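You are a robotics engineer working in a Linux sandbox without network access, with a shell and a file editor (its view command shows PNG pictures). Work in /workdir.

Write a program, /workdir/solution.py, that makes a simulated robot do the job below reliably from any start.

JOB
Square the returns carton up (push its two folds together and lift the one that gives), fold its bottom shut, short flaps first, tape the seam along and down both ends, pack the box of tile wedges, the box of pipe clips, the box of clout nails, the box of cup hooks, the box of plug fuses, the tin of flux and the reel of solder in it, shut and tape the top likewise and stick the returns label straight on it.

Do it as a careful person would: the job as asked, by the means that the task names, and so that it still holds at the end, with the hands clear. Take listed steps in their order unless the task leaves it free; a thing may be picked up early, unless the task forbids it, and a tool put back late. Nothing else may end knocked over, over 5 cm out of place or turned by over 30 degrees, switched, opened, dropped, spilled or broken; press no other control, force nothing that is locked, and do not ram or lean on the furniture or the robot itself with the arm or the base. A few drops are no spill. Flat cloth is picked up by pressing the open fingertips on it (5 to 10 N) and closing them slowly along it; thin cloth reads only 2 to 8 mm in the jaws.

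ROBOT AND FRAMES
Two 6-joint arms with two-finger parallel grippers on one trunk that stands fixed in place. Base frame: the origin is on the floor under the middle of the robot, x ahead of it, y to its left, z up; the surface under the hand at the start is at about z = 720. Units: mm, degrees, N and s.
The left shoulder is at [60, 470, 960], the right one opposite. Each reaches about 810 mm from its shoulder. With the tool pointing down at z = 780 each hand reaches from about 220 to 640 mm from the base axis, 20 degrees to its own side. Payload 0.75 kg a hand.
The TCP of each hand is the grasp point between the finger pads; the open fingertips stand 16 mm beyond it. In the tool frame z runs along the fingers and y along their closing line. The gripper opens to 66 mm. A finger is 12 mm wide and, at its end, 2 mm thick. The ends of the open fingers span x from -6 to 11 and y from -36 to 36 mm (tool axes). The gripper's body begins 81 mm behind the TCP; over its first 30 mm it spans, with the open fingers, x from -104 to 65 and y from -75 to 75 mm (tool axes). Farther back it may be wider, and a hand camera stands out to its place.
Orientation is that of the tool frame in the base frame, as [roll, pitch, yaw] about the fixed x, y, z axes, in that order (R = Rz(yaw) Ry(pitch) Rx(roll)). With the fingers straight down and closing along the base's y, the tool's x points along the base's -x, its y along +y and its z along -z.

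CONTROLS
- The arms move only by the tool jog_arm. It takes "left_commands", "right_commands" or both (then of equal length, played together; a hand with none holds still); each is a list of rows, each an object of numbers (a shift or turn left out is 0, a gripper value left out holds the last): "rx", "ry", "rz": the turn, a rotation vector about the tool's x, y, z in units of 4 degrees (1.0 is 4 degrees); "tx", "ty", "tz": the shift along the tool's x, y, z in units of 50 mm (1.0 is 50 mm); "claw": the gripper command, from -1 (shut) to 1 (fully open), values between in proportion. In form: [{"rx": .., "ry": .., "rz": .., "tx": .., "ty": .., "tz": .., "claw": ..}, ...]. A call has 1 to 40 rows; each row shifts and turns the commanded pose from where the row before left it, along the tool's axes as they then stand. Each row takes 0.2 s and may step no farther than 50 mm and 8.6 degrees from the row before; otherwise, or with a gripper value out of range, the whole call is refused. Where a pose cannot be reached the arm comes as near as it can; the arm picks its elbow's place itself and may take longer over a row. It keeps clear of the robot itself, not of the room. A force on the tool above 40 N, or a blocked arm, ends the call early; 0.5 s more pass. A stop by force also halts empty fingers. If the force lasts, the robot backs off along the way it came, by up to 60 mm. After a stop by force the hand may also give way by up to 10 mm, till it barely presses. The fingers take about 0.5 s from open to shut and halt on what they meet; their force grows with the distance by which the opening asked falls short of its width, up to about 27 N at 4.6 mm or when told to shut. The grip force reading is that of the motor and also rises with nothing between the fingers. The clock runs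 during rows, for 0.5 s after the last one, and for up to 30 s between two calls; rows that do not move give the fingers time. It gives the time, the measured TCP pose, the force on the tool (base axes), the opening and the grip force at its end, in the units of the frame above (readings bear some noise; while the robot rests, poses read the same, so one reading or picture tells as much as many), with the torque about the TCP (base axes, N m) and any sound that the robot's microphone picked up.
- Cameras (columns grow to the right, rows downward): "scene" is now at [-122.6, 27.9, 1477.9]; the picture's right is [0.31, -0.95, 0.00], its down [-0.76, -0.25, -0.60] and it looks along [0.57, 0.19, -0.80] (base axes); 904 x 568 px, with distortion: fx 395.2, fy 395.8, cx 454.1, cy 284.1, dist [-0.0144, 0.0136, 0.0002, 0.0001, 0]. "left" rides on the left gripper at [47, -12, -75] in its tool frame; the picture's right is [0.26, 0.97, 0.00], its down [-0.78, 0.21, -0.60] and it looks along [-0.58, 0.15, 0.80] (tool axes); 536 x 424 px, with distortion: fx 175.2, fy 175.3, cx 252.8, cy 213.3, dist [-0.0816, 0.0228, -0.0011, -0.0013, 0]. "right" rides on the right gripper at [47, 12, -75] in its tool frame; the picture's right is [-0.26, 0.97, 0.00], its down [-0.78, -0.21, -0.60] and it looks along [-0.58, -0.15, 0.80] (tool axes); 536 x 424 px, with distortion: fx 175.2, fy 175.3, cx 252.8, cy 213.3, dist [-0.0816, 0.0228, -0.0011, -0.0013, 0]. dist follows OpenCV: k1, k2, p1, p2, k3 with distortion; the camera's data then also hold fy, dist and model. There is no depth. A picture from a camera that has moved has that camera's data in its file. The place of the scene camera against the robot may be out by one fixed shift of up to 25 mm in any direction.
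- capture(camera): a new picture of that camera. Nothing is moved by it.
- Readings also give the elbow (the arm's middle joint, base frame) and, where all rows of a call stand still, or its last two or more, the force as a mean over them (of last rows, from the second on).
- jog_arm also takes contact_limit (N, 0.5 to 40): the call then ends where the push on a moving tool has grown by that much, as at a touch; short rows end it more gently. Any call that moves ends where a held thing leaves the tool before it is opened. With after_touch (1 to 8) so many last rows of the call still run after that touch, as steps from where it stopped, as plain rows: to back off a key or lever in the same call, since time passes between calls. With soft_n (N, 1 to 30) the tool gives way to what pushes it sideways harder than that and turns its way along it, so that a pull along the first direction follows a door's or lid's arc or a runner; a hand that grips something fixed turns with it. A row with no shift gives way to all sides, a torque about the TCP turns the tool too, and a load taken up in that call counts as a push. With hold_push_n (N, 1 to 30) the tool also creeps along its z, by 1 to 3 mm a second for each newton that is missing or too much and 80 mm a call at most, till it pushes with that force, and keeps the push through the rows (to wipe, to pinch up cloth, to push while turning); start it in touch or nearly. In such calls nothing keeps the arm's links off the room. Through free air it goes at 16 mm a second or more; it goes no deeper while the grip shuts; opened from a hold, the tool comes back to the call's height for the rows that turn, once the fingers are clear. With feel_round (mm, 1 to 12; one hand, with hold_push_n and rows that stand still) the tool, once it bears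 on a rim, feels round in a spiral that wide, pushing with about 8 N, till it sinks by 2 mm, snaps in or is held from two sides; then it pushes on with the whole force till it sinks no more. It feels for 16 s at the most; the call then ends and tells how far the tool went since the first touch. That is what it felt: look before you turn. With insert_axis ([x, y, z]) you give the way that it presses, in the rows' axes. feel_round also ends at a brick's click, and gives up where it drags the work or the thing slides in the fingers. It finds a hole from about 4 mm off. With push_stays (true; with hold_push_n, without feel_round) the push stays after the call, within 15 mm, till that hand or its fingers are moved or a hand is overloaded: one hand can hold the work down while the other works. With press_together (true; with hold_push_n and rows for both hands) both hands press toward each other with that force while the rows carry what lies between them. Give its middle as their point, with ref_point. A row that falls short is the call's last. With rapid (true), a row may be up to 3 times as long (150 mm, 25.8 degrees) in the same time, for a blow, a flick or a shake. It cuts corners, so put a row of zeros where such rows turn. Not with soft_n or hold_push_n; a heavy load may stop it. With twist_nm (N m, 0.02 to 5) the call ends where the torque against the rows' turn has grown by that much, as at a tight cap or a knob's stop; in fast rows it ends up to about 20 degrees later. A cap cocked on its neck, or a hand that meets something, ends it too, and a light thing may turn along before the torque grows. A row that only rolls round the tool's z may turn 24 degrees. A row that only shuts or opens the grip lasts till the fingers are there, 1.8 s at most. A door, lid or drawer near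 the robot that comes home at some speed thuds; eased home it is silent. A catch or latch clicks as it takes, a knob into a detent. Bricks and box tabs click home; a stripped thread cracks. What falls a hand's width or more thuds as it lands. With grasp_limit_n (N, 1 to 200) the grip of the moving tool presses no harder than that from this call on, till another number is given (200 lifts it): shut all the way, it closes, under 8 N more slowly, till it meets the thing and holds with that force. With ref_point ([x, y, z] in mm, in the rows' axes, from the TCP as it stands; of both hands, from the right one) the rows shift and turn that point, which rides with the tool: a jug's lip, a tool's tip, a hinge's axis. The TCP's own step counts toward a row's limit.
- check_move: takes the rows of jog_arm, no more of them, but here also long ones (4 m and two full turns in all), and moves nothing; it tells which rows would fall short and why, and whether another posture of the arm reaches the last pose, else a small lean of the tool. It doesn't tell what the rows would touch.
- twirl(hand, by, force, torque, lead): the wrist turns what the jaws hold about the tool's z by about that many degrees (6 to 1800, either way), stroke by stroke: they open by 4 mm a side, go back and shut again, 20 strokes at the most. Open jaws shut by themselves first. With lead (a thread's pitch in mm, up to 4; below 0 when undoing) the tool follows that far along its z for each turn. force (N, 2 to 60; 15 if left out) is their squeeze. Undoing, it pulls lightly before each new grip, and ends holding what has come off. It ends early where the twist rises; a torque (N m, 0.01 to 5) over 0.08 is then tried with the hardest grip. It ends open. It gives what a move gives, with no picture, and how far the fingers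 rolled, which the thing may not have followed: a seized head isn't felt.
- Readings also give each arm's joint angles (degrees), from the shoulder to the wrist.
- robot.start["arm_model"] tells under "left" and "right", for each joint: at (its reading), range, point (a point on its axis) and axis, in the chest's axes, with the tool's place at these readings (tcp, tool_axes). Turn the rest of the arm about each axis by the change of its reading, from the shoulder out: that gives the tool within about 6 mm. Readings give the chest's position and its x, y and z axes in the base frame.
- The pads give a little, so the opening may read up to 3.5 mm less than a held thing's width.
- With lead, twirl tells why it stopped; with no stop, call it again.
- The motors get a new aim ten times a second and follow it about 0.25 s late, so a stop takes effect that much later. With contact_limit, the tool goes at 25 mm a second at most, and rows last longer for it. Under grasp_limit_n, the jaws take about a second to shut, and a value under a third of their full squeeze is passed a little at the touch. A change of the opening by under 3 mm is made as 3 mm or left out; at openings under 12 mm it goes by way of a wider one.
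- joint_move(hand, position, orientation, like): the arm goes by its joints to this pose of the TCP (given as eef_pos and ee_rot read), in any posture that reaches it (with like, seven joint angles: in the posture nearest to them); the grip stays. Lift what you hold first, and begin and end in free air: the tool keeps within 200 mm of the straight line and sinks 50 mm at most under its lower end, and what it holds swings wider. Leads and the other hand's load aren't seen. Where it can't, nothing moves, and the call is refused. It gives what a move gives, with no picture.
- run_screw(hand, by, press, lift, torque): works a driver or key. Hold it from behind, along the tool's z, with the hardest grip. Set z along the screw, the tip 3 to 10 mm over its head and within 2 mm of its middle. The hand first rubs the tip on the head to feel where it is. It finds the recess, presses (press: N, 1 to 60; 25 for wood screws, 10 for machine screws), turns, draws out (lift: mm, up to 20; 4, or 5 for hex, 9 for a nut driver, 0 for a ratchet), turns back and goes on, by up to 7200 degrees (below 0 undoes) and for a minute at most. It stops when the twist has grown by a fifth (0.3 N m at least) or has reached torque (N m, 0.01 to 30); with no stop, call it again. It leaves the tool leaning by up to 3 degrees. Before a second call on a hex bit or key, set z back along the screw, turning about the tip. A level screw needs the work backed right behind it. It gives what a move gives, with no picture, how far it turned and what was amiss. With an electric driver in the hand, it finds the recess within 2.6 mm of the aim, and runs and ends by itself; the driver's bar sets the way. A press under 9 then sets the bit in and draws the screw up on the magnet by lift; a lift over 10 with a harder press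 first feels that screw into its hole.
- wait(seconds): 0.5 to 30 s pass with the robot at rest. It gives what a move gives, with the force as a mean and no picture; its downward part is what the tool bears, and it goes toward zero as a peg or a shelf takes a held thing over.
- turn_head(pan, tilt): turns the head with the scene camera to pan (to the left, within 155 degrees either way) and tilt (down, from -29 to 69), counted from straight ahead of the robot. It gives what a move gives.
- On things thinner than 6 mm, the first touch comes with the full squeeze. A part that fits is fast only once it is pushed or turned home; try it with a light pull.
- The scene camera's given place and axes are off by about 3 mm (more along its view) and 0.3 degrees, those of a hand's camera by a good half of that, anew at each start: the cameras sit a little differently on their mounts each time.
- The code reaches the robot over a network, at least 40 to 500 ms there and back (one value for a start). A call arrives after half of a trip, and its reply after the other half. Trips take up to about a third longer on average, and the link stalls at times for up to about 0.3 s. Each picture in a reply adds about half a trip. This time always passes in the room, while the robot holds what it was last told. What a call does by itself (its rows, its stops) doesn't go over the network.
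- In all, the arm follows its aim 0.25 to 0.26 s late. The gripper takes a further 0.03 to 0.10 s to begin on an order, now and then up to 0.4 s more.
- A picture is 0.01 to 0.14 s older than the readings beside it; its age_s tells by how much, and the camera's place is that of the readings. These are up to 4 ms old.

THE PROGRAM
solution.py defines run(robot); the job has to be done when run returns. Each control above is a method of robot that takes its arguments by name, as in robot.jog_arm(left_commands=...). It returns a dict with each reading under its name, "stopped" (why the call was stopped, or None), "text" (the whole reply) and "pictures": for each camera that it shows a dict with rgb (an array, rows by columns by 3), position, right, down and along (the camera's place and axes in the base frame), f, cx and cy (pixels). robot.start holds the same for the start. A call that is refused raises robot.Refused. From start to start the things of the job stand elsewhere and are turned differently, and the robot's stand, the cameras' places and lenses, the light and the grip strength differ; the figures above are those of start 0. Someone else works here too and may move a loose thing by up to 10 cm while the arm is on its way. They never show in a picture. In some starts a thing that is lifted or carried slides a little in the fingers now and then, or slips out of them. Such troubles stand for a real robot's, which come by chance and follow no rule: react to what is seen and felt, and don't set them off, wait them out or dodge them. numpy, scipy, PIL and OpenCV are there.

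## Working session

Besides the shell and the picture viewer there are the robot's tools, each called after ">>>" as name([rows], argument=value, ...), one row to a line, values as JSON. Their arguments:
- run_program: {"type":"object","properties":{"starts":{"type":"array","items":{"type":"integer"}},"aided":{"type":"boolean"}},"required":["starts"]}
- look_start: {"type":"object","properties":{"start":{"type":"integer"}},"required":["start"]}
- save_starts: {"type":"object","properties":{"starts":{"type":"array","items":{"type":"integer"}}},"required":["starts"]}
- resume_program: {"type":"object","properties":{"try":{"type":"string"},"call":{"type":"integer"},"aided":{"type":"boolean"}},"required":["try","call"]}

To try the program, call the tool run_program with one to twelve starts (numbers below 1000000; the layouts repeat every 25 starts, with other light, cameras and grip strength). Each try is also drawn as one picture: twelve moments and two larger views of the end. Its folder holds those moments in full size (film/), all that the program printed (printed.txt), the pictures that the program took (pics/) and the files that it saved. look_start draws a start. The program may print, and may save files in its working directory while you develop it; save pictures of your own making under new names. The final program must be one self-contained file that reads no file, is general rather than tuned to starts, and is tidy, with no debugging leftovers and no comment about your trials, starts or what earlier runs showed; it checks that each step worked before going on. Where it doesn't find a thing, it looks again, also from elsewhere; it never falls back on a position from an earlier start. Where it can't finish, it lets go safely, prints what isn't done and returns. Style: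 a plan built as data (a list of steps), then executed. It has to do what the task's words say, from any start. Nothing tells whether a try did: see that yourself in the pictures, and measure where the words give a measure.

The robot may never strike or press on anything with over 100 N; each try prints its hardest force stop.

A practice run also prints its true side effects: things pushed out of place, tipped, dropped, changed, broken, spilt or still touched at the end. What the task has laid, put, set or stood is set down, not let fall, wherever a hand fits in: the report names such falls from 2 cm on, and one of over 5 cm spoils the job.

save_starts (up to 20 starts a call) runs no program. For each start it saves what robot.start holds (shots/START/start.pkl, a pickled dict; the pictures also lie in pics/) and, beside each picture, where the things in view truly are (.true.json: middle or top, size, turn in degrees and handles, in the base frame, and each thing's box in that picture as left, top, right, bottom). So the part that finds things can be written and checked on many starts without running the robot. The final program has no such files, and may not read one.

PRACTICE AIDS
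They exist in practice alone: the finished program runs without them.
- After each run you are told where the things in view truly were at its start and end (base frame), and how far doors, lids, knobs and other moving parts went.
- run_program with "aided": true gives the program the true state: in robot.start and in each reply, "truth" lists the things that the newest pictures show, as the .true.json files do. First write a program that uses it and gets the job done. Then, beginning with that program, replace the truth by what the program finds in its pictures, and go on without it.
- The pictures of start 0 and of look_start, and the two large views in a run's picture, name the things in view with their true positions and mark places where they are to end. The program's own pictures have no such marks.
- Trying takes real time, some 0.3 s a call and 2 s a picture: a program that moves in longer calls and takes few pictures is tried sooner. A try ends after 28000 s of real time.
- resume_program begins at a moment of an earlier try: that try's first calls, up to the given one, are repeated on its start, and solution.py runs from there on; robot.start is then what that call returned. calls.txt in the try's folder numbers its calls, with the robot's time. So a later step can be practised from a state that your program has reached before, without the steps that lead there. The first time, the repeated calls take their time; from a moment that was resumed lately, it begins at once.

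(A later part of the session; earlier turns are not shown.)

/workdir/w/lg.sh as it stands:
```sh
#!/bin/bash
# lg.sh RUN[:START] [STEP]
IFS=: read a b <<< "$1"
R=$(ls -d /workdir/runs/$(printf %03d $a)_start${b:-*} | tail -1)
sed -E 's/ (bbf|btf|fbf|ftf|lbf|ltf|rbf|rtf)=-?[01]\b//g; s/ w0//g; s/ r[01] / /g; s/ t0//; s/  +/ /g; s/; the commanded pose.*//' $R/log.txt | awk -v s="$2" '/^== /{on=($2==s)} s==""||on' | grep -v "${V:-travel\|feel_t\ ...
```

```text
truly, at the end (base frame, mm): returns carton middle [445.0, 20.0, 772.0], turned -27.0 degrees; reel of solder middle [426.0, -27.0, 771.0], turned 48.0 degrees; returns label middle [389.0, -97.0, 825.0], turned -116.0 degrees; red tape gun middle [463.0, -489.0, 749.0], turned 8.0 degrees; returns carton back wall middle [370.0, -137.0, 772.0], turned to 90.8 degrees (shut 90.0, open 0.0); returns carton back top flap middle [389.0, -98.0, 823.0], turned to 90.1 degrees (shut 90.0, open 0.0)
truly, parts that move: returns carton left bottom flap turns from 90 (shut) to 0 (open) degrees: 0 at the start, 0 to 152.6 on the way, 89.7 at the end; returns carton left wall turns from 90 (shut) to 0 (open) degrees: 2 at the start, 2 to 135 on the way, 89.2 at the end; returns carton front bottom flap turns from 90 (shut) to 0 (open) degrees: 0 at the start, -1.4 to 90.4 on the way, 90.2 at the end; returns carton back bottom flap turns from 90 (shut) to 0 (open) degrees: 0 at the start, -3.6 to 90.4 on the way, 90 at the end; returns carton left top flap turns from 90 (shut) to 0 (open) degrees: 0 at the start, 0 to 140.7 on the way, 90 at the end; returns carton back wall turns from 90 (shut) to 0 (open) degrees: 178 at the start, 45 to 178 on the way, 90.8 at the end; returns carton back top flap turns from 90 (shut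) to 0 (open) degrees: 0 at the start, -0.6 to 90.3 on the way, 90.1 at the end; returns carton front top flap turns from 90 (shut) to 0 (open) degrees: 0 at the start, 0 to 90.3 on the way, 90.2 at the end
fold the top shut: the right hand finds no room at [ 351. -108.  885.]
done

start 107: the program ran to its end; ended at 819 s after 263 calls; force stops 0; side effects: none; picture: runs/085_start107/film.png
truly, at the start (base frame, mm): returns carton middle [390.0, -75.0, 722.0], turned -90.0 degrees; box of tile wedges middle [391.0, 173.0, 738.0], turned -16.0 degrees; returns carton inside top [345.0, -75.0, 808.0], turned -90.0 degrees; box of pipe clips middle [247.0, 144.0, 737.0], turned -10.0 degrees; box of clout nails middle [556.0, 247.0, 736.0], turned 45.0 degrees; box of cup hooks middle [244.0, 295.0, 734.0], turned -54.0 degrees; box of plug fuses middle [572.0, -89.0, 731.0], turned -177.0 degrees; tin of flux middle [621.0, 72.0, 737.0], turned -66.0 degrees; reel of solder middle [452.0, 312.0, 734.0], turned -78.0 degrees; returns label middle [615.0, -395.0, 795.0], turned -90.0 degrees; returns carton left wall middle [390.0, -40.0, 729.0], turned to 2.0 degrees (shut 90.0, open 0.0); returns carton back bottom flap middle [296.0, -245.0, 732.0], turned to 0.0 degrees (shut 90.0, open 0.0); returns carton left bottom flap middle [300.0, -40.0, 729.0], turned to 0.0 degrees (shut 90.0, open 0.0); returns carton back wall middle [390.0, -245.0, 732.0], turned to 178.0 degrees (shut 90.0, open 0.0); returns carton front bottom flap middle [296.0, -75.0, 722.0], turned to 0.0 degrees (shut 90.0, open 0.0); returns carton left top flap middle [480.0, -40.0, 729.0], turned to 0.0 degrees (shut 90.0, open 0.0)
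truly, at the end (base frame, mm): returns carton middle [413.0, -2.0, 856.0], turned 164.0 degrees; box of tile wedges middle [447.0, 221.0, 738.0], turned -33.0 degrees; returns carton inside top [389.0, -85.0, 901.0], turned 164.0 degrees; box of pipe clips middle [359.0, 276.0, 737.0], turned -34.0 degrees; box of clout nails middle [556.0, 247.0, 736.0], turned 45.0 degrees; box of cup hooks middle [244.0, 295.0, 734.0], turned -54.0 degrees; box of plug fuses middle [302.0, -444.0, 731.0], turned -174.0 degrees; tin of flux middle [621.0, 72.0, 737.0], turned -66.0 degrees; reel of solder middle [452.0, 312.0, 734.0], turned -78.0 degrees; returns label middle [615.0, -395.0, 795.0], turned -90.0 degrees; returns carton back bottom flap middle [370.0, -134.0, 933.0], turned to 53.5 degrees (shut 90.0, open 0.0); returns carton back wall middle [361.0, -167.0, 856.0], turned to 91.5 degrees (shut 90.0, open 0.0); returns carton back top flap middle [361.0, -167.0, 763.0], turned to 1.2 degrees (shut 90.0, open 0.0); returns carton left bottom flap middle [463.0, -105.0, 901.0], turned to 93.5 degrees (shut 90.0, open 0.0); returns carton right bottom flap middle [311.0, -64.0, 904.0], turned to 88.6 degrees (shut 90.0, open 0.0)
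truly, parts that move: returns carton left wall turns from 90 (shut) to 0 (open) degrees: 2 at the start, 2 to 135 on the way, 88.5 at the end; returns carton back bottom flap turns from 90 (shut) to 0 (open) degrees: 0 at the start, -4.3 to 90.4 on the way, 53.5 at the end; returns carton left bottom flap turns from 90 (shut) to 0 (open) degrees: 0 at the start, 0 to 153.5 on the way, 93.5 at the end; returns carton back wall turns from 90 (shut) to 0 (open) degrees: 178 at the start, 45 to 178 on the way, 91.5 at the end; returns carton front bottom flap turns from 90 (shut) to 0 (open) degrees: 0 at the start, -0.3 to 90.3 on the way, 53.4 at the end; returns carton left top flap turns from 90 (shut) to 0 (open) degrees: 0 at the start, 0 to 0.3 on the way, 0.2 at the end; returns carton back top flap turns from 90 (shut) to 0 (open) degrees: 0 at the start, 0 to 1.6 on the way, 1.2 at the end; returns carton front top flap turns from 90 (shut) to 0 (open) degrees: 0 at the start, 0 to 0.9 on the way, 0.9 at the end
square the carton up: the right hand has lost the fold
tape the bottom: stopped in row 8 (right hand): the held thing left the tool; the commanded pose is now the measured one
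tape the bottom: the tape gun is nowhere to be seen
tape the bottom: the tape gun is nowhere to be seen
tape the bottom: the tape gun is nowhere to be seen
FAILED at 6

start 110: the program ran to its end; ended at 341 s after 120 calls; force stops 0; side effects: none; picture: runs/085_start110/film.png
truly, at the start (base frame, mm): returns carton middle [338.0, -8.0, 722.0], turned -86.0 degrees; box of tile wedges middle [307.0, 243.0, 738.0], turned -95.0 degrees; returns carton inside top [294.0, -11.0, 808.0], turned -86.0 degrees; box of pipe clips middle [432.0, 203.0, 737.0], turned 48.0 degrees; box of clout nails middle [536.0, 195.0, 736.0], turned -7.0 degrees; box of cup hooks middle [483.0, 312.0, 734.0], turned 109.0 degrees; box of plug fuses middle [530.0, 86.0, 731.0], turned -154.0 degrees; tin of flux middle [564.0, 305.0, 737.0], turned -2.0 degrees; reel of solder middle [528.0, -105.0, 734.0], turned -30.0 degrees; returns label middle [668.0, -308.0, 795.0], turned -93.0 degrees; returns carton back wall middle [349.0, -177.0, 732.0], turned to 178.0 degrees (shut 90.0, open 0.0); returns carton left wall middle [336.0, 27.0, 729.0], turned to 2.0 degrees (shut 90.0, open 0.0); returns carton back bottom flap middle [256.0, -183.0, 732.0], turned to 0.0 degrees (shut 90.0, open 0.0); returns carton back top flap middle [443.0, -171.0, 732.0], turned to 0.0 degrees (shut 90.0, open 0.0); returns carton front bottom flap middle [245.0, -14.0, 722.0], turned to 0.0 degrees (shut 90.0, open 0.0); returns carton front top flap middle [432.0, -2.0, 722.0], turned to 0.0 degrees (shut 90.0, open 0.0)
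truly, at the end (base frame, mm): returns carton middle [339.0, -15.0, 722.0], turned -85.0 degrees; box of tile wedges middle [378.0, 307.0, 738.0], turned -26.0 degrees; returns carton inside top [294.0, -19.0, 808.0], turned -85.0 degrees; box of pipe clips middle [255.0, 284.0, 737.0], turned -47.0 degrees; box of clout nails middle [536.0, 195.0, 736.0], turned -7.0 degrees; box of cup hooks middle [483.0, 312.0, 734.0], turned 109.0 degrees; box of plug fuses middle [530.0, 86.0, 731.0], turned -154.0 degrees; tin of flux middle [564.0, 305.0, 737.0], turned -2.0 degrees; reel of solder middle [298.0, -417.0, 734.0], turned -48.0 degrees; returns label middle [668.0, -308.0, 795.0], turned -93.0 degrees; red tape gun middle [432.0, -483.0, 749.0], turned 15.0 degrees; returns carton right bottom flap middle [259.0, -139.0, 808.0], turned to -0.0 degrees (shut 90.0, open 0.0); returns carton right wall middle [348.0, -132.0, 809.0], turned to 93.1 degrees (shut 90.0, open 0.0); returns carton left wall middle [328.0, 111.0, 808.0], turned to 93.1 degrees (shut 90.0, open 0.0); returns carton left top flap middle [418.0, 118.0, 808.0], turned to 0.0 degrees (shut 90.0, open 0.0); returns carton right top flap middle [438.0, -125.0, 808.0], turned to -0.1 degrees (shut 90.0, open 0.0)
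truly, parts that move: returns carton back wall turns from 90 (shut) to 0 (open) degrees: 178 at the start, 45 to 178 on the way, 86.9 at the end; returns carton left wall turns from 90 (shut) to 0 (open) degrees: 2 at the start, 2 to 135 on the way, 93.1 at the end; returns carton back bottom flap turns from 90 (shut) to 0 (open) degrees: 0 at the start, 0 to 0 on the way, 0 at the end; returns carton back top flap turns from 90 (shut) to 0 (open) degrees: 0 at the start, 0 to 0 on the way, 0 at the end; returns carton front bottom flap turns from 90 (shut) to 0 (open) degrees: 0 at the start, 0 to 0.5 on the way, 0.5 at the end; returns carton front top flap turns from 90 (shut) to 0 (open) degrees: 0 at the start, 0 to 0 on the way, 0 at the end; returns carton left bottom flap turns from 90 (shut) to 0 (open) degrees: 0 at the start, 0 to 0 on the way, -0 at the end; returns carton left top flap turns from 90 (shut) to 0 (open) degrees: 0 at the start, 0 to 0 on the way, 0 at the end
stand it bottom up: the right hand cannot reach [154. -25. 939.]
stand it bottom up: the right hand cannot reach [154. -25. 939.]
stand it bottom up: the right hand cannot reach [154. -26. 939.]
FAILED at 4

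start 112: the program did not end by itself; ended at 132 s after 56 calls; force stops 0; side effects: none; picture: runs/085_start112/film.png
truly, at the start (base frame, mm): returns carton middle [422.0, 46.0, 722.0], turned -93.0 degrees; box of tile wedges middle [459.0, 268.0, 738.0], turned -73.0 degrees; returns carton inside top [377.0, 49.0, 808.0], turned -93.0 degrees; box of pipe clips middle [554.0, 226.0, 737.0], turned -12.0 degrees; box of clout nails middle [416.0, 372.0, 736.0], turned -121.0 degrees; box of cup hooks middle [324.0, 243.0, 734.0], turned 69.0 degrees; box of plug fuses middle [665.0, 193.0, 731.0], turned 44.0 degrees; tin of flux middle [569.0, 326.0, 737.0], turned -125.0 degrees; reel of solder middle [660.0, 293.0, 734.0], turned 88.0 degrees; returns label middle [693.0, -279.0, 795.0], turned -55.0 degrees; returns carton back bottom flap middle [318.0, -118.0, 732.0], turned to 0.0 degrees (shut 90.0, open 0.0); returns carton front bottom flap middle [328.0, 52.0, 722.0], turned to 0.0 degrees (shut 90.0, open 0.0); returns carton left bottom flap middle [334.0, 86.0, 729.0], turned to 0.0 degrees (shut 90.0, open 0.0); returns carton back wall middle [412.0, -124.0, 732.0], turned to 178.0 degrees (shut 90.0, open 0.0); returns carton left wall middle [424.0, 81.0, 729.0], turned to 2.0 degrees (shut 90.0, open 0.0); returns carton back top flap middle [505.0, -129.0, 732.0], turned to 0.0 degrees (shut 90.0, open 0.0)
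truly, at the end (base frame, mm): returns carton middle [422.0, 46.0, 722.0], turned -93.0 degrees; box of tile wedges middle [459.0, 268.0, 738.0], turned -73.0 degrees; returns carton inside top [377.0, 49.0, 808.0], turned -93.0 degrees; box of pipe clips middle [554.0, 226.0, 737.0], turned -12.0 degrees; box of clout nails middle [416.0, 372.0, 736.0], turned -121.0 degrees; box of cup hooks middle [324.0, 243.0, 734.0], turned 69.0 degrees; box of plug fuses middle [665.0, 193.0, 731.0], turned 44.0 degrees; tin of flux middle [569.0, 326.0, 737.0], turned -125.0 degrees; reel of solder middle [660.0, 293.0, 734.0], turned 88.0 degrees; returns label middle [693.0, -279.0, 795.0], turned -55.0 degrees; red tape gun middle [445.0, -342.0, 749.0], turned -7.0 degrees
truly, parts that move: returns carton back bottom flap turns from 90 (shut) to 0 (open) degrees: 0 at the start, 0 to 0 on the way, 0 at the end; returns carton front bottom flap turns from 90 (shut) to 0 (open) degrees: 0 at the start, 0 to 0 on the way, 0 at the end; returns carton left bottom flap turns from 90 (shut) to 0 (open) degrees: 0 at the start, 0 to 0 on the way, 0 at the end; returns carton back wall turns from 90 (shut) to 0 (open) degrees: 178 at the start, 178 to 178 on the way, 178 at the end; returns carton left wall turns from 90 (shut) to 0 (open) degrees: 2 at the start, 2 to 2 on the way, 2 at the end; returns carton back top flap turns from 90 (shut) to 0 (open) degrees: 0 at the start, 0 to 0 on the way, 0 at the end; returns carton left top flap turns from 90 (shut) to 0 (open) degrees: 0 at the start, 0 to 0 on the way, 0 at the end; returns carton front top flap turns from 90 (shut) to 0 (open) degrees: 0 at the start, 0 to 0 on the way, 0 at the end

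start 114: the program ran to its end; ended at 945 s after 272 calls; force stops 1, the hardest at 40 N; side effects: none; picture: runs/085_start114/film.png
truly, at the start (base frame, mm): returns carton middle [331.0, -51.0, 722.0], turned -87.0 degrees; box of tile wedges middle [336.0, 201.0, 738.0], turned -101.0 degrees; returns carton inside top [286.0, -54.0, 808.0], turned -87.0 degrees; box of pipe clips middle [238.0, 181.0, 737.0], turned 101.0 degrees; box of clout nails middle [425.0, 142.0, 736.0], turned 144.0 degrees; box of cup hooks middle [267.0, 300.0, 734.0], turned 127.0 degrees; box of plug fuses middle [522.0, 235.0, 731.0], turned -38.0 degrees; tin of flux middle [406.0, 307.0, 737.0], turned 176.0 degrees; reel of solder middle [575.0, 33.0, 734.0], turned -105.0 degrees; returns label middle [632.0, -312.0, 795.0], turned -106.0 degrees; returns carton back top flap middle [435.0, -215.0, 732.0], turned to 0.0 degrees (shut 90.0, open 0.0); returns carton back wall middle [341.0, -221.0, 732.0], turned to 178.0 degrees (shut 90.0, open 0.0); returns carton front top flap middle [425.0, -46.0, 722.0], turned to 0.0 degrees (shut 90.0, open 0.0); returns carton left top flap middle [419.0, -11.0, 729.0], turned to 0.0 degrees (shut 90.0, open 0.0); returns carton left wall middle [329.0, -16.0, 729.0], turned to 2.0 degrees (shut 90.0, open 0.0); returns carton back bottom flap middle [248.0, -227.0, 732.0], turned to 0.0 degrees (shut 90.0, open 0.0)
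truly, at the end (base frame, mm): returns carton middle [406.0, 0.0, 856.0], turned 165.0 degrees; box of tile wedges middle [336.0, 201.0, 738.0], turned -101.0 degrees; returns carton inside top [383.0, -84.0, 901.0], turned 165.0 degrees; box of pipe clips middle [238.0, 181.0, 737.0], turned 101.0 degrees; box of clout nails middle [429.0, 211.0, 736.0], turned 145.0 degrees; box of cup hooks middle [267.0, 300.0, 734.0], turned 127.0 degrees; box of plug fuses middle [522.0, 235.0, 731.0], turned -38.0 degrees; tin of flux middle [406.0, 307.0, 737.0], turned 176.0 degrees; reel of solder middle [575.0, 33.0, 734.0], turned -105.0 degrees; returns label middle [632.0, -312.0, 795.0], turned -106.0 degrees; red tape gun middle [385.0, -441.0, 749.0], turned 11.0 degrees; returns carton back wall middle [354.0, -166.0, 856.0], turned to 92.2 degrees (shut 90.0, open 0.0); returns carton back bottom flap middle [366.0, -124.0, 907.0], turned to 90.1 degrees (shut 90.0, open 0.0); returns carton back top flap middle [354.0, -165.0, 763.0], turned to 0.5 degrees (shut 90.0, open 0.0); returns carton left bottom flap middle [457.0, -102.0, 902.0], turned to 91.5 degrees (shut 90.0, open 0.0); returns carton right bottom flap middle [304.0, -63.0, 903.0], turned to 90.3 degrees (shut 90.0, open 0.0)
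truly, parts that move: returns carton back top flap turns from 90 (shut) to 0 (open) degrees: 0 at the start, -1.3 to 1.4 on the way, 0.5 at the end; returns carton back wall turns from 90 (shut) to 0 (open) degrees: 178 at the start, 45 to 178 on the way, 92.2 at the end; returns carton front top flap turns from 90 (shut) to 0 (open) degrees: 0 at the start, 0 to 0.8 on the way, 0.8 at the end; returns carton left top flap turns from 90 (shut) to 0 (open) degrees: 0 at the start, 0 to 0 on the way, -0 at the end; returns carton left wall turns from 90 (shut) to 0 (open) degrees: 2 at the start, 2 to 135 on the way, 87.8 at the end; returns carton back bottom flap turns from 90 (shut) to 0 (open) degrees: 0 at the start, -2.7 to 90.3 on the way, 90.1 at the end; returns carton left bottom flap turns from 90 (shut) to 0 (open) degrees: 0 at the start, 0 to 150.7 on the way, 91.5 at the end; returns carton front bottom flap turns from 90 (shut) to 0 (open) degrees: 0 at the start, -1.4 to 90.3 on the way, 90.3 at the end
tape the bottom: the flaps are not held shut
tape the bottom: the flaps are not held shut
tape the bottom: the flaps are not held shut
tape the bottom: the flaps are not held shut
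FAILED at 6

start 116: the program ran to its end; ended at 516 s after 144 calls; force stops 0; side effects: returns right is still touched; picture: runs/085_start116/film.png
truly, at the start (base frame, mm): box of tile wedges middle [465.0, 189.0, 738.0], turned 95.0 degrees; returns carton inside top [440.0, -3.0, 808.0], turned -103.0 degrees; box of pipe clips middle [465.0, 290.0, 737.0], turned 89.0 degrees; box of clout nails middle [584.0, 360.0, 736.0], turned -86.0 degrees; box of cup hooks middle [390.0, 379.0, 734.0], turned -78.0 degrees; box of plug fuses middle [669.0, 128.0, 731.0], turned 16.0 degrees; tin of flux middle [565.0, 212.0, 737.0], turned 63.0 degrees; reel of solder middle [665.0, 318.0, 734.0], turned 141.0 degrees; returns label middle [688.0, -267.0, 795.0], turned -99.0 degrees; returns carton back bottom flap middle [355.0, -158.0, 732.0], turned to 0.0 degrees (shut 90.0, open 0.0); returns carton front bottom flap middle [392.0, 8.0, 722.0], turned to 0.0 degrees (shut 90.0, open 0.0); returns carton left bottom flap middle [403.0, 41.0, 729.0], turned to 0.0 degrees (shut 90.0, open 0.0); returns carton back wall middle [447.0, -179.0, 732.0], turned to 178.0 degrees (shut 90.0, open 0.0); returns carton left wall middle [491.0, 21.0, 729.0], turned to 2.0 degrees (shut 90.0, open 0.0); returns carton back top flap middle [538.0, -199.0, 732.0], turned to 0.0 degrees (shut 90.0, open 0.0); returns carton front top flap middle [575.0, -33.0, 722.0], turned to 0.0 degrees (shut 90.0, open 0.0)
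truly, at the end (base frame, mm): returns carton middle [294.0, 126.0, 865.0], turned -178.0 degrees; box of tile wedges middle [484.0, 384.0, 738.0], turned 168.0 degrees; returns carton inside top [279.0, 39.0, 907.0], turned -178.0 degrees; box of pipe clips middle [465.0, 290.0, 737.0], turned 89.0 degrees; box of clout nails middle [584.0, 360.0, 736.0], turned -86.0 degrees; box of cup hooks middle [390.0, 379.0, 734.0], turned -78.0 degrees; box of plug fuses middle [629.0, 271.0, 731.0], turned 8.0 degrees; tin of flux middle [565.0, 212.0, 737.0], turned 63.0 degrees; reel of solder middle [665.0, 319.0, 734.0], turned 140.0 degrees; returns label middle [688.0, -267.0, 795.0], turned -99.0 degrees; returns carton front bottom flap middle [259.0, 128.0, 952.0], turned to -2.2 degrees (shut 90.0, open 0.0); returns carton left bottom flap middle [364.0, 42.0, 989.0], turned to 14.1 degrees (shut 90.0, open 0.0); returns carton back bottom flap middle [259.0, -49.0, 952.0], turned to -1.3 degrees (shut 90.0, open 0.0); returns carton front top flap middle [330.0, 125.0, 778.0], turned to 1.4 degrees (shut 90.0, open 0.0); red tape gun middle [605.0, -434.0, 749.0], turned -5.0 degrees
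truly, parts that move: returns carton back bottom flap turns from 90 (shut) to 0 (open) degrees: 0 at the start, -4.9 to 1.8 on the way, -1.3 at the end; returns carton front bottom flap turns from 90 (shut) to 0 (open) degrees: 0 at the start, -11.4 to 0.3 on the way, -2.2 at the end; returns carton left bottom flap turns from 90 (shut) to 0 (open) degrees: 0 at the start, 0 to 31.7 on the way, 14.1 at the end; returns carton back wall turns from 90 (shut) to 0 (open) degrees: 178 at the start, 45 to 178 on the way, 91.5 at the end; returns carton left wall turns from 90 (shut) to 0 (open) degrees: 2 at the start, 2 to 135 on the way, 95.5 at the end; returns carton back top flap turns from 90 (shut) to 0 (open) degrees: 0 at the start, 0 to 0.8 on the way, 0.7 at the end; returns carton front top flap turns from 90 (shut) to 0 (open) degrees: 0 at the start, 0 to 1.4 on the way, 1.4 at the end; returns carton left top flap turns from 90 (shut) to 0 (open) degrees: 0 at the start, 0 to 0 on the way, -0 at the end
fold the bottom shut: a flap does not go down
fold the bottom shut: a flap does not go down
fold the bottom shut: a flap does not go down
FAILED at 5

start 119: the program ran to its end; ended at 616 s after 174 calls; force stops 0; side effects: none; picture: runs/085_start119/film.png
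truly, at the start (base frame, mm): returns carton middle [273.0, -42.0, 722.0], turned -73.0 degrees; box of tile wedges middle [490.0, 272.0, 738.0], turned 170.0 degrees; returns carton inside top [230.0, -54.0, 808.0], turned -73.0 degrees; box of pipe clips middle [220.0, 203.0, 737.0], turned -92.0 degrees; box of clout nails middle [401.0, 255.0, 736.0], turned -85.0 degrees; box of cup hooks middle [316.0, 245.0, 734.0], turned 49.0 degrees; box of plug fuses middle [342.0, 160.0, 731.0], turned 13.0 degrees; tin of flux middle [307.0, 339.0, 737.0], turned 105.0 degrees; reel of solder middle [560.0, 60.0, 734.0], turned -144.0 degrees; returns label middle [582.0, -363.0, 795.0], turned -87.0 degrees; returns carton front top flap middle [363.0, -15.0, 722.0], turned to 0.0 degrees (shut 90.0, open 0.0); returns carton left top flap middle [349.0, 18.0, 729.0], turned to 0.0 degrees (shut 90.0, open 0.0); returns carton left wall middle [263.0, -8.0, 729.0], turned to 2.0 degrees (shut 90.0, open 0.0); returns carton back top flap middle [412.0, -177.0, 732.0], turned to 0.0 degrees (shut 90.0, open 0.0); returns carton back wall middle [322.0, -204.0, 732.0], turned to 178.0 degrees (shut 90.0, open 0.0); returns carton front bottom flap middle [183.0, -69.0, 722.0], turned to 0.0 degrees (shut 90.0, open 0.0)
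truly, at the end (base frame, mm): returns carton middle [333.0, 32.0, 722.0], turned -88.0 degrees; box of tile wedges middle [490.0, 272.0, 738.0], turned 170.0 degrees; box of pipe clips middle [571.0, 331.0, 737.0], turned -45.0 degrees; box of clout nails middle [404.0, 327.0, 736.0], turned -22.0 degrees; box of cup hooks middle [369.0, 254.0, 734.0], turned 176.0 degrees; box of plug fuses middle [551.0, 163.0, 731.0], turned -32.0 degrees; tin of flux middle [307.0, 339.0, 737.0], turned 105.0 degrees; reel of solder middle [560.0, 60.0, 734.0], turned -144.0 degrees; returns label middle [582.0, -363.0, 795.0], turned -87.0 degrees; red tape gun middle [336.0, -390.0, 749.0], turned 15.0 degrees; returns carton left wall middle [330.0, 159.0, 808.0], turned to 93.2 degrees (shut 90.0, open 0.0); returns carton left bottom flap middle [240.0, 156.0, 808.0], turned to -0.0 degrees (shut 90.0, open 0.0); returns carton left top flap middle [420.0, 161.0, 808.0], turned to -0.0 degrees (shut 90.0, open 0.0); label feeder middle [608.0, -362.0, 757.0], turned -87.0 degrees
truly, parts that move: returns carton front top flap turns from 90 (shut) to 0 (open) degrees: 0 at the start, 0 to 0.2 on the way, 0.2 at the end; returns carton left top flap turns from 90 (shut) to 0 (open) degrees: 0 at the start, 0 to 0 on the way, -0 at the end; returns carton left wall turns from 90 (shut) to 0 (open) degrees: 2 at the start, 2 to 135 on the way, 93.2 at the end; returns carton back top flap turns from 90 (shut) to 0 (open) degrees: 0 at the start, 0 to 0 on the way, 0 at the end; returns carton back wall turns from 90 (shut) to 0 (open) degrees: 178 at the start, 45 to 178 on the way, 86.8 at the end; returns carton front bottom flap turns from 90 (shut) to 0 (open) degrees: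 0 at the start, 0 to 1.3 on the way, 1.3 at the end; returns carton back bottom flap turns from 90 (shut) to 0 (open) degrees: 0 at the start, 0 to 0 on the way, 0 at the end; returns carton left bottom flap turns from 90 (shut) to 0 (open) degrees: 0 at the start, 0 to 0 on the way, -0 at the end
square the carton up: the carton is not square
square the carton up: the right hand has lost the fold
square the carton up: the right hand has lost the fold
square the carton up: the right hand has lost the fold
FAILED at 3

start 121: the program ran to its end; ended at 302 s after 102 calls; force stops 0; side effects: none; picture: runs/085_start121/film.png
truly, at the start (base frame, mm): returns carton middle [307.0, -8.0, 722.0], turned -81.0 degrees; box of tile wedges middle [490.0, 319.0, 738.0], turned 22.0 degrees; returns carton inside top [263.0, -15.0, 808.0], turned -81.0 degrees; box of pipe clips middle [307.0, 271.0, 737.0], turned -166.0 degrees; box of clout nails middle [350.0, 359.0, 736.0], turned -95.0 degrees; box of cup hooks middle [274.0, 368.0, 734.0], turned -71.0 degrees; box of plug fuses middle [610.0, 153.0, 731.0], turned 16.0 degrees; tin of flux middle [597.0, 298.0, 737.0], turned -162.0 degrees; reel of solder middle [485.0, 209.0, 734.0], turned 25.0 degrees; returns label middle [711.0, -259.0, 795.0], turned -77.0 degrees; returns carton left wall middle [301.0, 27.0, 729.0], turned to 2.0 degrees (shut 90.0, open 0.0); returns carton back wall middle [334.0, -176.0, 732.0], turned to 178.0 degrees (shut 90.0, open 0.0); returns carton front bottom flap middle [214.0, -23.0, 722.0], turned to 0.0 degrees (shut 90.0, open 0.0); returns carton left bottom flap middle [212.0, 12.0, 729.0], turned to 0.0 degrees (shut 90.0, open 0.0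); returns carton back bottom flap middle [242.0, -191.0, 732.0], turned to 0.0 degrees (shut 90.0, open 0.0); returns carton left top flap middle [390.0, 41.0, 729.0], turned to 0.0 degrees (shut 90.0, open 0.0)
truly, at the end (base frame, mm): returns carton middle [347.0, -7.0, 722.0], turned -84.0 degrees; box of tile wedges middle [490.0, 319.0, 738.0], turned 22.0 degrees; returns carton inside top [302.0, -11.0, 808.0], turned -84.0 degrees; box of pipe clips middle [307.0, 271.0, 737.0], turned -166.0 degrees; box of clout nails middle [350.0, 359.0, 736.0], turned -95.0 degrees; box of cup hooks middle [274.0, 368.0, 734.0], turned -71.0 degrees; box of plug fuses middle [610.0, 153.0, 731.0], turned 16.0 degrees; tin of flux middle [597.0, 298.0, 737.0], turned -162.0 degrees; reel of solder middle [411.0, 269.0, 734.0], turned 30.0 degrees; returns label middle [711.0, -259.0, 795.0], turned -77.0 degrees; red tape gun middle [468.0, -349.0, 749.0], turned -12.0 degrees; returns carton right bottom flap middle [277.0, -219.0, 725.0], turned to -0.0 degrees (shut 90.0, open 0.0); returns carton right wall middle [366.0, -211.0, 725.0], turned to 2.0 degrees (shut 90.0, open 0.0); returns carton back bottom flap middle [270.0, -185.0, 731.0], turned to 0.4 degrees (shut 90.0, open 0.0); returns carton back wall middle [363.0, -176.0, 732.0], turned to 178.0 degrees (shut 90.0, open 0.0)
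truly, parts that move: returns carton left wall turns from 90 (shut) to 0 (open) degrees: 2 at the start, 2 to 2.1 on the way, 2 at the end; returns carton back wall turns from 90 (shut) to 0 (open) degrees: 178 at the start, 177.9 to 178 on the way, 178 at the end; returns carton front bottom flap turns from 90 (shut) to 0 (open) degrees: 0 at the start, 0 to 0.1 on the way, 0 at the end; returns carton left bottom flap turns from 90 (shut) to 0 (open) degrees: 0 at the start, 0 to 0.2 on the way, 0.2 at the end; returns carton back bottom flap turns from 90 (shut) to 0 (open) degrees: 0 at the start, 0 to 0.4 on the way, 0.4 at the end; returns carton left top flap turns from 90 (shut) to 0 (open) degrees: 0 at the start, 0 to 0.2 on the way, 0.2 at the end; returns carton front top flap turns from 90 (shut) to 0 (open) degrees: 0 at the start, 0 to 0 on the way, -0 at the end; returns carton back top flap turns from 90 (shut) to 0 (open) degrees: 0 at the start, 0 to 0 on the way, 0 at the end
square the carton up: stopped in row 22 (right hand): the arm was blocked (hand on something outside); the commanded pose is now the measured one
square the carton up: the right hand finds no room at [ 348. -286.  759.]
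square the carton up: the right hand finds no room at [ 348. -287.  759.]
square the carton up: the right hand finds no room at [ 348. -287.  759.]
FAILED at 3

start 124: the program ran to its end; ended at 1141 s after 310 calls; force stops 1, the hardest at 40 N; side effects: none; picture: runs/085_start124/film.png
truly, at the start (base frame, mm): returns carton middle [370.0, -33.0, 722.0], turned -103.0 degrees; box of tile wedges middle [571.0, 1.0, 738.0], turned 155.0 degrees; returns carton inside top [327.0, -23.0, 808.0], turned -103.0 degrees; box of pipe clips middle [235.0, 214.0, 737.0], turned -99.0 degrees; box of clout nails middle [431.0, 156.0, 736.0], turned 48.0 degrees; box of cup hooks middle [240.0, 308.0, 734.0], turned -21.0 degrees; box of plug fuses middle [569.0, 111.0, 731.0], turned -104.0 degrees; tin of flux middle [587.0, 187.0, 737.0], turned 177.0 degrees; reel of solder middle [549.0, 264.0, 734.0], turned 111.0 degrees; returns label middle [548.0, -317.0, 795.0], turned -58.0 degrees; returns carton back wall middle [333.0, -199.0, 732.0], turned to 178.0 degrees (shut 90.0, open 0.0); returns carton left wall middle [378.0, 1.0, 729.0], turned to 2.0 degrees (shut 90.0, open 0.0); returns carton back bottom flap middle [242.0, -179.0, 732.0], turned to 0.0 degrees (shut 90.0, open 0.0); returns carton front bottom flap middle [279.0, -13.0, 722.0], turned to 0.0 degrees (shut 90.0, open 0.0); returns carton left bottom flap middle [290.0, 21.0, 729.0], turned to 0.0 degrees (shut 90.0, open 0.0); returns carton back top flap middle [425.0, -219.0, 732.0], turned to 0.0 degrees (shut 90.0, open 0.0)
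truly, at the end (base frame, mm): returns carton middle [411.0, -3.0, 856.0], turned 165.0 degrees; box of tile wedges middle [436.0, 293.0, 738.0], turned 155.0 degrees; returns carton inside top [389.0, -87.0, 901.0], turned 165.0 degrees; box of pipe clips middle [332.0, 294.0, 737.0], turned -93.0 degrees; box of clout nails middle [619.0, 312.0, 736.0], turned 105.0 degrees; box of cup hooks middle [240.0, 308.0, 734.0], turned -21.0 degrees; box of plug fuses middle [569.0, 111.0, 731.0], turned -104.0 degrees; tin of flux middle [587.0, 187.0, 737.0], turned 177.0 degrees; reel of solder middle [549.0, 264.0, 734.0], turned 111.0 degrees; returns label middle [548.0, -317.0, 795.0], turned -58.0 degrees; red tape gun middle [338.0, -508.0, 749.0], turned 5.0 degrees; returns carton back wall middle [362.0, -170.0, 856.0], turned to 91.4 degrees (shut 90.0, open 0.0); returns carton back bottom flap middle [374.0, -128.0, 907.0], turned to 90.2 degrees (shut 90.0, open 0.0); returns carton back top flap middle [362.0, -170.0, 763.0], turned to -0.6 degrees (shut 90.0, open 0.0); returns carton left bottom flap middle [463.0, -106.0, 901.0], turned to 92.5 degrees (shut 90.0, open 0.0); returns carton right bottom flap middle [311.0, -67.0, 902.0], turned to 91.0 degrees (shut 90.0, open 0.0)
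truly, parts that move: returns carton back wall turns from 90 (shut) to 0 (open) degrees: 178 at the start, 45 to 178 on the way, 91.4 at the end; returns carton left wall turns from 90 (shut) to 0 (open) degrees: 2 at the start, 2 to 135 on the way, 88.6 at the end; returns carton back bottom flap turns from 90 (shut) to 0 (open) degrees: 0 at the start, -7.8 to 90.4 on the way, 90.2 at the end; returns carton front bottom flap turns from 90 (shut) to 0 (open) degrees: 0 at the start, -1.4 to 90.4 on the way, 90.3 at the end; returns carton left bottom flap turns from 90 (shut) to 0 (open) degrees: 0 at the start, 0 to 152.5 on the way, 92.5 at the end; returns carton back top flap turns from 90 (shut) to 0 (open) degrees: 0 at the start, -0.6 to 2.1 on the way, -0.6 at the end; returns carton left top flap turns from 90 (shut) to 0 (open) degrees: 0 at the start, 0 to 0 on the way, -0 at the end; returns carton front top flap turns from 90 (shut) to 0 (open) degrees: 0 at the start, -0.1 to 0.1 on the way, -0.1 at the end
tape the bottom: the flaps are not held shut
tape the bottom: the flaps are not held shut
tape the bottom: the flaps are not held shut
tape the bottom: the flaps are not held shut
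FAILED at 6
```

```bash
cd /workdir
cat runs/085_start112/printed.txt | tail -5; tail -5 runs/085_start112/log.txt; tail -3 runs/085_start112/calls.txt | cut -c1-200; echo; w/lg.sh 85:103 1 | cut -c1-150; echo; w/lg.sh 85:104 1 | head -24 | cut -c1-150
```

```text
52 travel R 537,-185,986 e 0,-1,-1 r0 F 0,1,1 w66
   [53r]
54 travel R 529,-516,1072 e 0,1,-1 r1 F 4,1,1 w66
   [55r]
56 travel R 312,-469,1053 e -1,1,1 r0 F 4,1,2 w66
54 128.0 s jog_arm
55 128.1 s capture
56 132.2 s jog_arm

== 1 clear the working room n=58 t=128 cpu=71
 hand sees box of tile wedges q0.63 450,102,3 -> 451,101,3 err 2,-1,0
61 convey L 447,104,749 e -4,3,-3 F -2,3,2 w66
63 convey L 450,100,843 e -1,-1,1 F 1,0,-3 w48
65 convey L 397,192,752 e 0,1,0 F 1,-1,0 w48
67 convey L 398,192,843 e 1,1,1 F 0,0,-3 w58
 [69s] C 363,-121,722 y-68 bw=178
 carton 364,-122,22 -> 363,-122,22 0 q0.94
 hand sees box of pipe clips q0.62 294,107,155 -> 295,107,155 err 2,-1,-1
73 convey L 296,103,768 e 1,-5,18 r2 F -5,10,31 w63
!! clear the working room: the grip has missed the box of pipe clips
 find box of pipe clips 1 258,85,159 q0.65 err 0,-1,1
 hand sees box of pipe clips q0.65 295,107,155 -> 258,85,159 err 0,-1,1
!! clear the working room: the box of pipe clips is not where it was
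 hand sees box of pipe clips q0.63 258,85,159 -> 259,85,158 err 1,-1,0
83 convey L 258,87,750 e -1,2,0 F 0,0,2 w64
85 convey L 258,85,842 e 0,0,2 F 0,0,-4 w46
87 convey L 486,212,750 e -1,3,0 F -2,2,4 w46
89 convey L 488,210,841 e 1,1,1 F 0,0,-2 w56
 [91s] C 363,-121,722 y-68 bw=178
 carton 363,-122,22 -> 363,-122,23 0 q0.94
 hand sees tin of flux q0.58 541,-4,162 -> 542,-5,164 err 1,-2,0
95 convey L 532,1,745 e -5,0,-2 F -5,5,3 w66
97 convey L 535,-2,839 e -2,-3,1 F 0,0,-4 w49
 TROUBLE stopped in row 10 (left hand): the force on the tool passed its limit at 41 N (the readings are from after the stop)
99 convey L 642,294,768 e 0,0,0 F -9,0,6 w49
!! clear the working room: stopped in row 10 (left hand): the force on the tool passed its limit at 41 N (the readings are from after the stop)
102 put_back L 534,0,754 e -3,-1,6 r2 F -6,6,2 w49
103 put_back L 535,0,752 e -1,-1,5 r2 F -4,4,1 w49
105 put_back L 529,7,833 e -3,0,7 r2 F 6,-6,-2 w66
!! FAILED at 1

== 1 clear the working room n=58 t=157 cpu=76
 hand sees box of tile wedges q0.68 432,234,14 -> 430,235,15 err -4,-2,0
61 convey L 429,235,753 e -1,0,1 F 0,0,1 w66
!! clear the working room: the grip has missed the box of tile wedges
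 find box of tile wedges 1 357,228,13 q0.60 err 3,-1,0
 hand sees box of tile wedges q0.60 430,235,15 -> 357,228,13 err 3,-1,0
!! clear the working room: the box of tile wedges is not where it was
 hand sees box of tile wedges q0.68 357,228,13 -> 350,227,12 err -4,-2,-1
71 convey L 348,228,752 e -2,1,0 F 1,0,1 w66
73 convey L 349,226,843 e -1,-2,1 F 1,0,-4 w48
75 convey L 490,363,753 e 0,2,1 F 1,-1,1 w48
77 convey L 489,363,841 e -1,1,-1 F 1,-1,-2 w58
 [79s] C 417,23,722 y-87
 carton 415,22,3 -> 415,22,3 0 q0.91
 hand sees box of pipe clips q0.69 237,203,95 -> 237,202,95 err -5,-2,0
83 convey L 237,202,755 e -2,0,3 F 0,0,2 w64
85 convey L 239,202,845 e 0,0,3 F 0,0,-4 w48
87 convey L 437,273,757 e 1,1,7 F -2,2,11 w48
89 convey L 436,273,842 e 0,2,2 F 0,0,-3 w56
 carton 415,22,3 -> 415,22,3 0 q0.91
 hand sees box of plug fuses q0.71 606,58,-5 -> 606,58,-6 err -3,-2,-1
94 convey L 595,59,747 e -3,-2,2 F -5,4,2 w56
96 convey L 597,58,841 e -1,-2,6 F 1,-2,-3 w40
98 convey L 321,278,747 e 0,1,4 F -3,2,10 w40
```

```bash
cd /workdir; cat w/fm.py; cat w/z.py | head -30; ls runs/085_start103 runs/085_start103/film; sed -n 96,101p runs/085_start103/calls.txt; ls runs/085_start112; cat runs/085_start112/printed.txt | wc; python3 w/fm.py 85:start103 9 10 11
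```

```text
# fm.py RUN idx... : crops of film frames -> w/m.jpg
import sys,glob
from PIL import Image,ImageDraw
d=sorted(glob.glob('/workdir/runs/%03d_*'%int(sys.argv[1].split(':')[0])+(sys.argv[1].split(':')[1] if ':' in sys.argv[1] else '')))[-1]; fs=sorted(glob.glob(d+'/film/*.png')); print([f.split('/')[-1][:-4] for f in fs])
ids=[int(a) for a in sys.argv[2:]]; cols=2 if len(ids)<5 else 3; w0=1200//cols; h0=w0*2//3
W=Image.new('RGB',(1200,h0*((len(ids)+cols-1)//cols)))
    m=Image.open(fs[i]).convert('RGB'); w,h=m.size; m=m.crop((int(w*.25),int(h*.15),int(w*.8),int(h*.735))).resize((w0,h0),Image.LANCZOS).point(lambda v:255*(v/255)**.7)
    ImageDraw.Draw(m).text((3,3),fs[i].split('/')[-1][:-4],fill='yellow'); W.paste(m,(k%cols*w0,k//cols*h0))
W.save('/workdir/w/m.jpg')
# z.py RUN[:start] cols px width point|gun|left|right pats... : upright zoomed views -> w/m.jpg ; a pat like 5:216 switches the start
exec(open('/workdir/w/lib.py').read())
def zoom(v,P,width,px,g=0.7):
    d=unit(P-v.pose.p); r=unit(np.cross(d,Z)); dn=np.cross(d,r); a=np.linspace(-width/2,width/2,px)[:,None]
    im=sample(v.rgb,v.project(grid(P,a*r,a*dn)),cv2.INTER_CUBIC)[:,:,::-1]; im=(255*(im/255.)**g).astype(np.uint8).copy()
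    cv2.putText(im,f'{v.n}{v.camera[0]}',(3,14),0,0.5,(0,255,255),1); return im
if __name__=='__main__':
    run,cols,px,width,pt=sys.argv[1],int(sys.argv[2]),int(sys.argv[3]),float(sys.argv[4]),sys.argv[5]; rig=fakerig(); ims=[]
    rn,_,st=run.partition(':')
    for pat in sys.argv[6:]:
        if ':' in pat: st,pat=pat.split(':')
        d=f'/workdir/runs/{int(rn):03d}_start{st}' if st else int(rn)
        for v in getviews(rig,d,'%03d_*'%int(pat) if pat.isdigit() else pat):
            if pt.startswith('gun'):
                P=rig.right.true_pose(v.joints['right'])@tips_at((60,0,-22),rot_y(-32)@DOWN).inverse()@(225,-24,0)
            elif pt in SIDES: P=rig.arms[pt].true_pose(v.joints[pt])@(0,0,16)
            else: P=vec(*map(float,pt.split(',')))
            ims.append(zoom(v,P,width,px))
    tile(ims,cols)
runs/085_start103:
c006_scene.pkl
c008_left.pkl
c010_left.pkl
c012_left.pkl
c014_left.pkl
c016_left.pkl
c018_left.pkl
c020_left.pkl
c022_left.pkl
c024_left.pkl
c026_left.pkl
c028_left.pkl
c030_left.pkl
c033_right.pkl
c035_right.pkl
c037_right.pkl
c039_right.pkl
c041_right.pkl
c043_right.pkl
c045_right.pkl
c047_right.pkl
c049_right.pkl
c051_right.pkl
c053_right.pkl
c055_right.pkl
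c057_scene.pkl
c058_scene.pkl
c060_left.pkl
c069_scene.pkl
c072_left.pkl
c079_left.pkl
c082_left.pkl
c091_scene.pkl
c094_left.pkl
calls.txt
film
film.png
log.txt
pics
printed.txt
solution.py
state00.pk
state01.pk

runs/085_start103/film:
00_0s.png
01_15s.png
02_37s.png
03_50s.png
04_71s.png
05_92s.png
06_111s.png
07_153s.png
08_205s.png
09_220s.png
10_259s.png
11_299s.png
96 271.4 s jog_arm
97 273.8 s jog_arm
98 277.2 s jog_arm
99 280.1 s jog_arm
100 282.3 s jog_arm
101 285.7 s jog_arm
c006_scene.pkl
c008_left.pkl
c010_left.pkl
c012_left.pkl
c014_left.pkl
c016_left.pkl
c018_left.pkl
c020_left.pkl
c022_left.pkl
c024_left.pkl
c026_left.pkl
c028_left.pkl
c030_left.pkl
c033_right.pkl
c035_right.pkl
c037_right.pkl
c039_right.pkl
c041_right.pkl
c043_right.pkl
c045_right.pkl
c047_right.pkl
c049_right.pkl
c051_right.pkl
c053_right.pkl
c055_right.pkl
calls.txt
film
film.png
log.txt
pics
printed.txt
solution.py
state00.pk
      0       0       0
['00_0s', '01_15s', '02_37s', '03_50s', '04_71s', '05_92s', '06_111s', '07_153s', '08_205s', '09_220s', '10_259s', '11_299s']
```

View /workdir/runs/085_start103/film/11_299s.png

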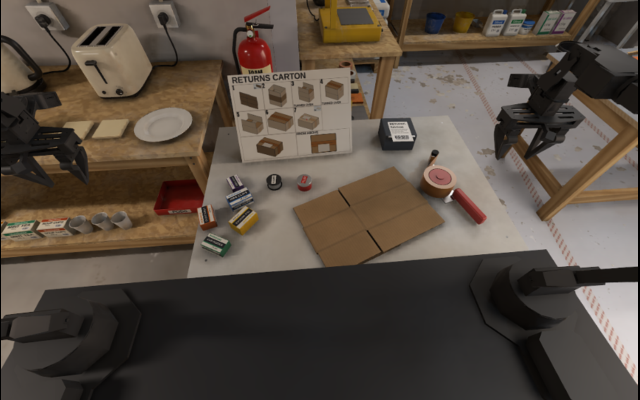

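```bash
cd /workdir; cat src/c_sight.py | sed -n 60,185p
```

```text
        flat = np.asarray(pixels, float).reshape(-1, 1, 2)
        n = cv2.undistortPointsIter(flat, self.matrix, self.dist, None, None, (3, 30, 1e-6)).reshape(-1, 2)
        d = np.column_stack([n, np.ones(len(n))]) @ self.pose.R.T
        return (d / np.linalg.norm(d, axis=1)[:, None]).reshape(np.shape(pixels)[:-1] + (3,))

    def on_level(self, pixels, z):
        d = self.rays(pixels)
        return self.pose.p + d * ((z - self.pose.p[2]) / d[..., 2])[..., None]


def nudge(six):
    return Pose(six[:3], from_rotvec(six[3:]))


def sample(image, pixels, how=cv2.INTER_LINEAR):
    """Values of an image at pixels of any layout; 0 outside it."""
    shape = pixels.shape[:-1]
    flat = pixels.reshape(-1, 2).astype(np.float32)
    count = len(flat)
    flat = np.pad(flat, ((0, -count % 1024), (0, 0))).reshape(-1, 1024, 2)
    values = cv2.remap(image, flat[..., 0], flat[..., 1], how)
    return values.reshape(-1, *image.shape[2:])[:count].reshape(shape + image.shape[2:])


def grid(origin, across, down):
    """Points of a plane as a picture: across and down are the offsets of its columns and rows."""
    return origin + across[None] + down[:, None]


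# ---------------------------------------------------------------- self-calibration

def upright_features(view, usable):
    """SIFT features of the picture redrawn on level and upright planes: world directions and descriptors."""
    grey = (255 * (cv2.cvtColor(view.rgb, cv2.COLOR_RGB2GRAY) / 255) ** 0.7).astype(np.uint8)
    span = np.linspace(-1.15, 1.15, 560)[:, None]
    planes = [grid(vec(0, 0, 745), np.arange(560, -720, -0.9)[:, None] * Y, np.arange(820, 150, -0.9)[:, None] * X),
              grid(vec(780, 0, 860), -span * 400 * Y, -span * 400 * Z)]
    planes += [grid(view.pose.p + 1000 * d, span * 1000 * np.cross(d, Z), -span * 1000 * Z) for d in (X, Y, -Y, -X)]
    sift, found = cv2.SIFT_create(contrastThreshold=0.012), {}
    for i, plane in enumerate(planes):
        pixels = view.project(plane)
        mask = cv2.erode(sample(usable, pixels, cv2.INTER_NEAREST), np.ones((7, 7), np.uint8))
        if mask.mean() < 0.03:
            continue
        x, y, w, h = cv2.boundingRect(mask)
        box = np.s_[y:y + h, x:x + w]
        image = sample(grey, pixels[box], cv2.INTER_CUBIC)
        keys = {k.pt: k for k in sift.detect(image, mask[box]) if 2.5 < k.size < 30}
        keys = sorted(keys.values(), key=lambda k: -k.response)[:700]
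        if len(keys) < 5:
            continue
        for key in keys:
            key.angle = 0
        keys, marks = sift.compute(image, keys)
        at = np.array([k.pt for k in keys])
        toward = plane[y, x] + at[:, :1] * (plane[0, 1] - plane[0, 0]) + at[:, 1:] * (plane[1, 0] - plane[0, 0])
        toward = view.pose.local(toward)
        found[i] = toward / np.linalg.norm(toward, axis=1)[:, None], np.sqrt(marks / marks.sum(1)[:, None])
    return found


def match_features(first, second):
    """Pairs of directions, each in its camera's axes, that show the same spot."""
    pairs = [np.zeros((0, 2, 3))]
    for plane in first.keys() & second.keys():
        (a, marks_a), (b, marks_b) = first[plane], second[plane]
        apart = np.sqrt(np.maximum(2 - 2 * marks_a @ marks_b.T, 0))
        best, nearest = apart.argmin(1), np.partition(apart, 1, axis=1)
        good = (nearest[:, 0] < np.minimum(0.8 * nearest[:, 1], 0.45)) & (apart.argmin(0)[best] == np.arange(len(a)))
        pairs.append(np.stack([a[good], b[best[good]]], 1))
    return np.concatenate(pairs)


def free_of_fingers(views):
    """Where a hand camera's pictures are not always dark."""
    light = np.percentile([v.rgb.max(2) for v in views], 85, axis=0)
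    return 1 - cv2.dilate((light < 0.72 * np.percentile(light, 60)).astype(np.uint8), np.ones((9, 9), np.uint8))


def find_matches(views):
    usable = {side: free_of_fingers([v for v in views if v.camera == side]) for side in SIDES}
    features = [upright_features(v, usable.get(v.camera, np.ones(v.rgb.shape[:2], np.uint8))) for v in views]
    pairs = [(i, j, match_features(features[i], features[j])) for i, j in itertools.combinations(range(len(views)), 2)
             if views[i].camera in SIDES or views[j].camera in SIDES]
    return [pair for pair in pairs if len(pair[2]) >= 8]


ARM_DOUBT = [1, 0.5, 0.5, 3, 3, 3] + [1.5] * 3 + [1.2] * 3 + [0.15] * 3
HEAD_DOUBT = [15] * 3 + [2.5] * 3 + [0.25] * 3


def calibrate(rig, views, matches):
    """Finds the joints' zero errors and the cameras' places that make all matched rays meet.

    Returns the number of matches that fit."""
    doubt = vec(*ARM_DOUBT, *ARM_DOUBT, *HEAD_DOUBT)
    first, second = (np.concatenate([[m[k]] * len(m[2]) for m in matches]) for k in (0, 1))
    pairs = np.concatenate([m[2] for m in matches])
    columns = np.hstack([first[:, None] * 6 + np.arange(6), second[:, None] * 6 + np.arange(6)]).ravel()

    def poses(x):
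        for arm, part in zip(rig.arms.values(), (x[:15], x[15:30])):
            arm.zero, arm.base, arm.mount = part[:6], part[6:9], part[9:]
        rig.head_shift, rig.head_mount = x[30:33], x[33:]
        return [view.place() for view in views]

    x = np.zeros(len(doubt))
    for scale in np.radians([4, 3, 2, 1.5, 1, 0.7, 0.5, 0.4, 0.3, 0.25, 0.2, 0.2, 0.15, 0.15, 0.15, 0.15]):
        now = poses(x)
        slopes = np.array([np.concatenate([[*(b.p - a.p), *np.radians(to_rotvec(b.R @ a.R.T))]
                                           for a, b in zip(now, poses(x + 0.05 * e))]) for e in np.eye(len(x))]).T / 0.05
        places, axes = np.array([p.p for p in now]), np.array([p.R for p in now])
        a, b = np.einsum('nij,nj->ni', axes[first], pairs[:, 0]), np.einsum('nij,nj->ni', axes[second], pairs[:, 1])
        line = places[second] - places[first]
        la, lb, ab = np.cross(line, a), np.cross(line, b), np.cross(a, b)
        size = np.sqrt((la ** 2).sum(1) + (lb ** 2).sum(1))[:, None]
        error = (ab * line).sum(1) / size[:, 0]
        by_line = (ab - (np.cross(a, la) + np.cross(b, lb)) * error[:, None] / size) / size
        rows = np.hstack([-by_line, -np.cross(a, lb) / size, by_line, np.cross(b, la) / size])
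        rows = sparse.csr_matrix((rows.ravel(), columns, np.arange(0, rows.size + 1, 12)),
                                 shape=(len(error), 6 * len(views))) @ slopes
        weight = 0.3 / (scale * (1 + (error / scale) ** 2)) ** 2
        x = x - np.linalg.solve(rows.T @ (rows * weight[:, None]) + np.diag(doubt ** -2),
                                rows.T @ (weight * error) + x / doubt ** 2)
    poses(x)
    return int((np.abs(error) < math.radians(0.3)).sum())
```

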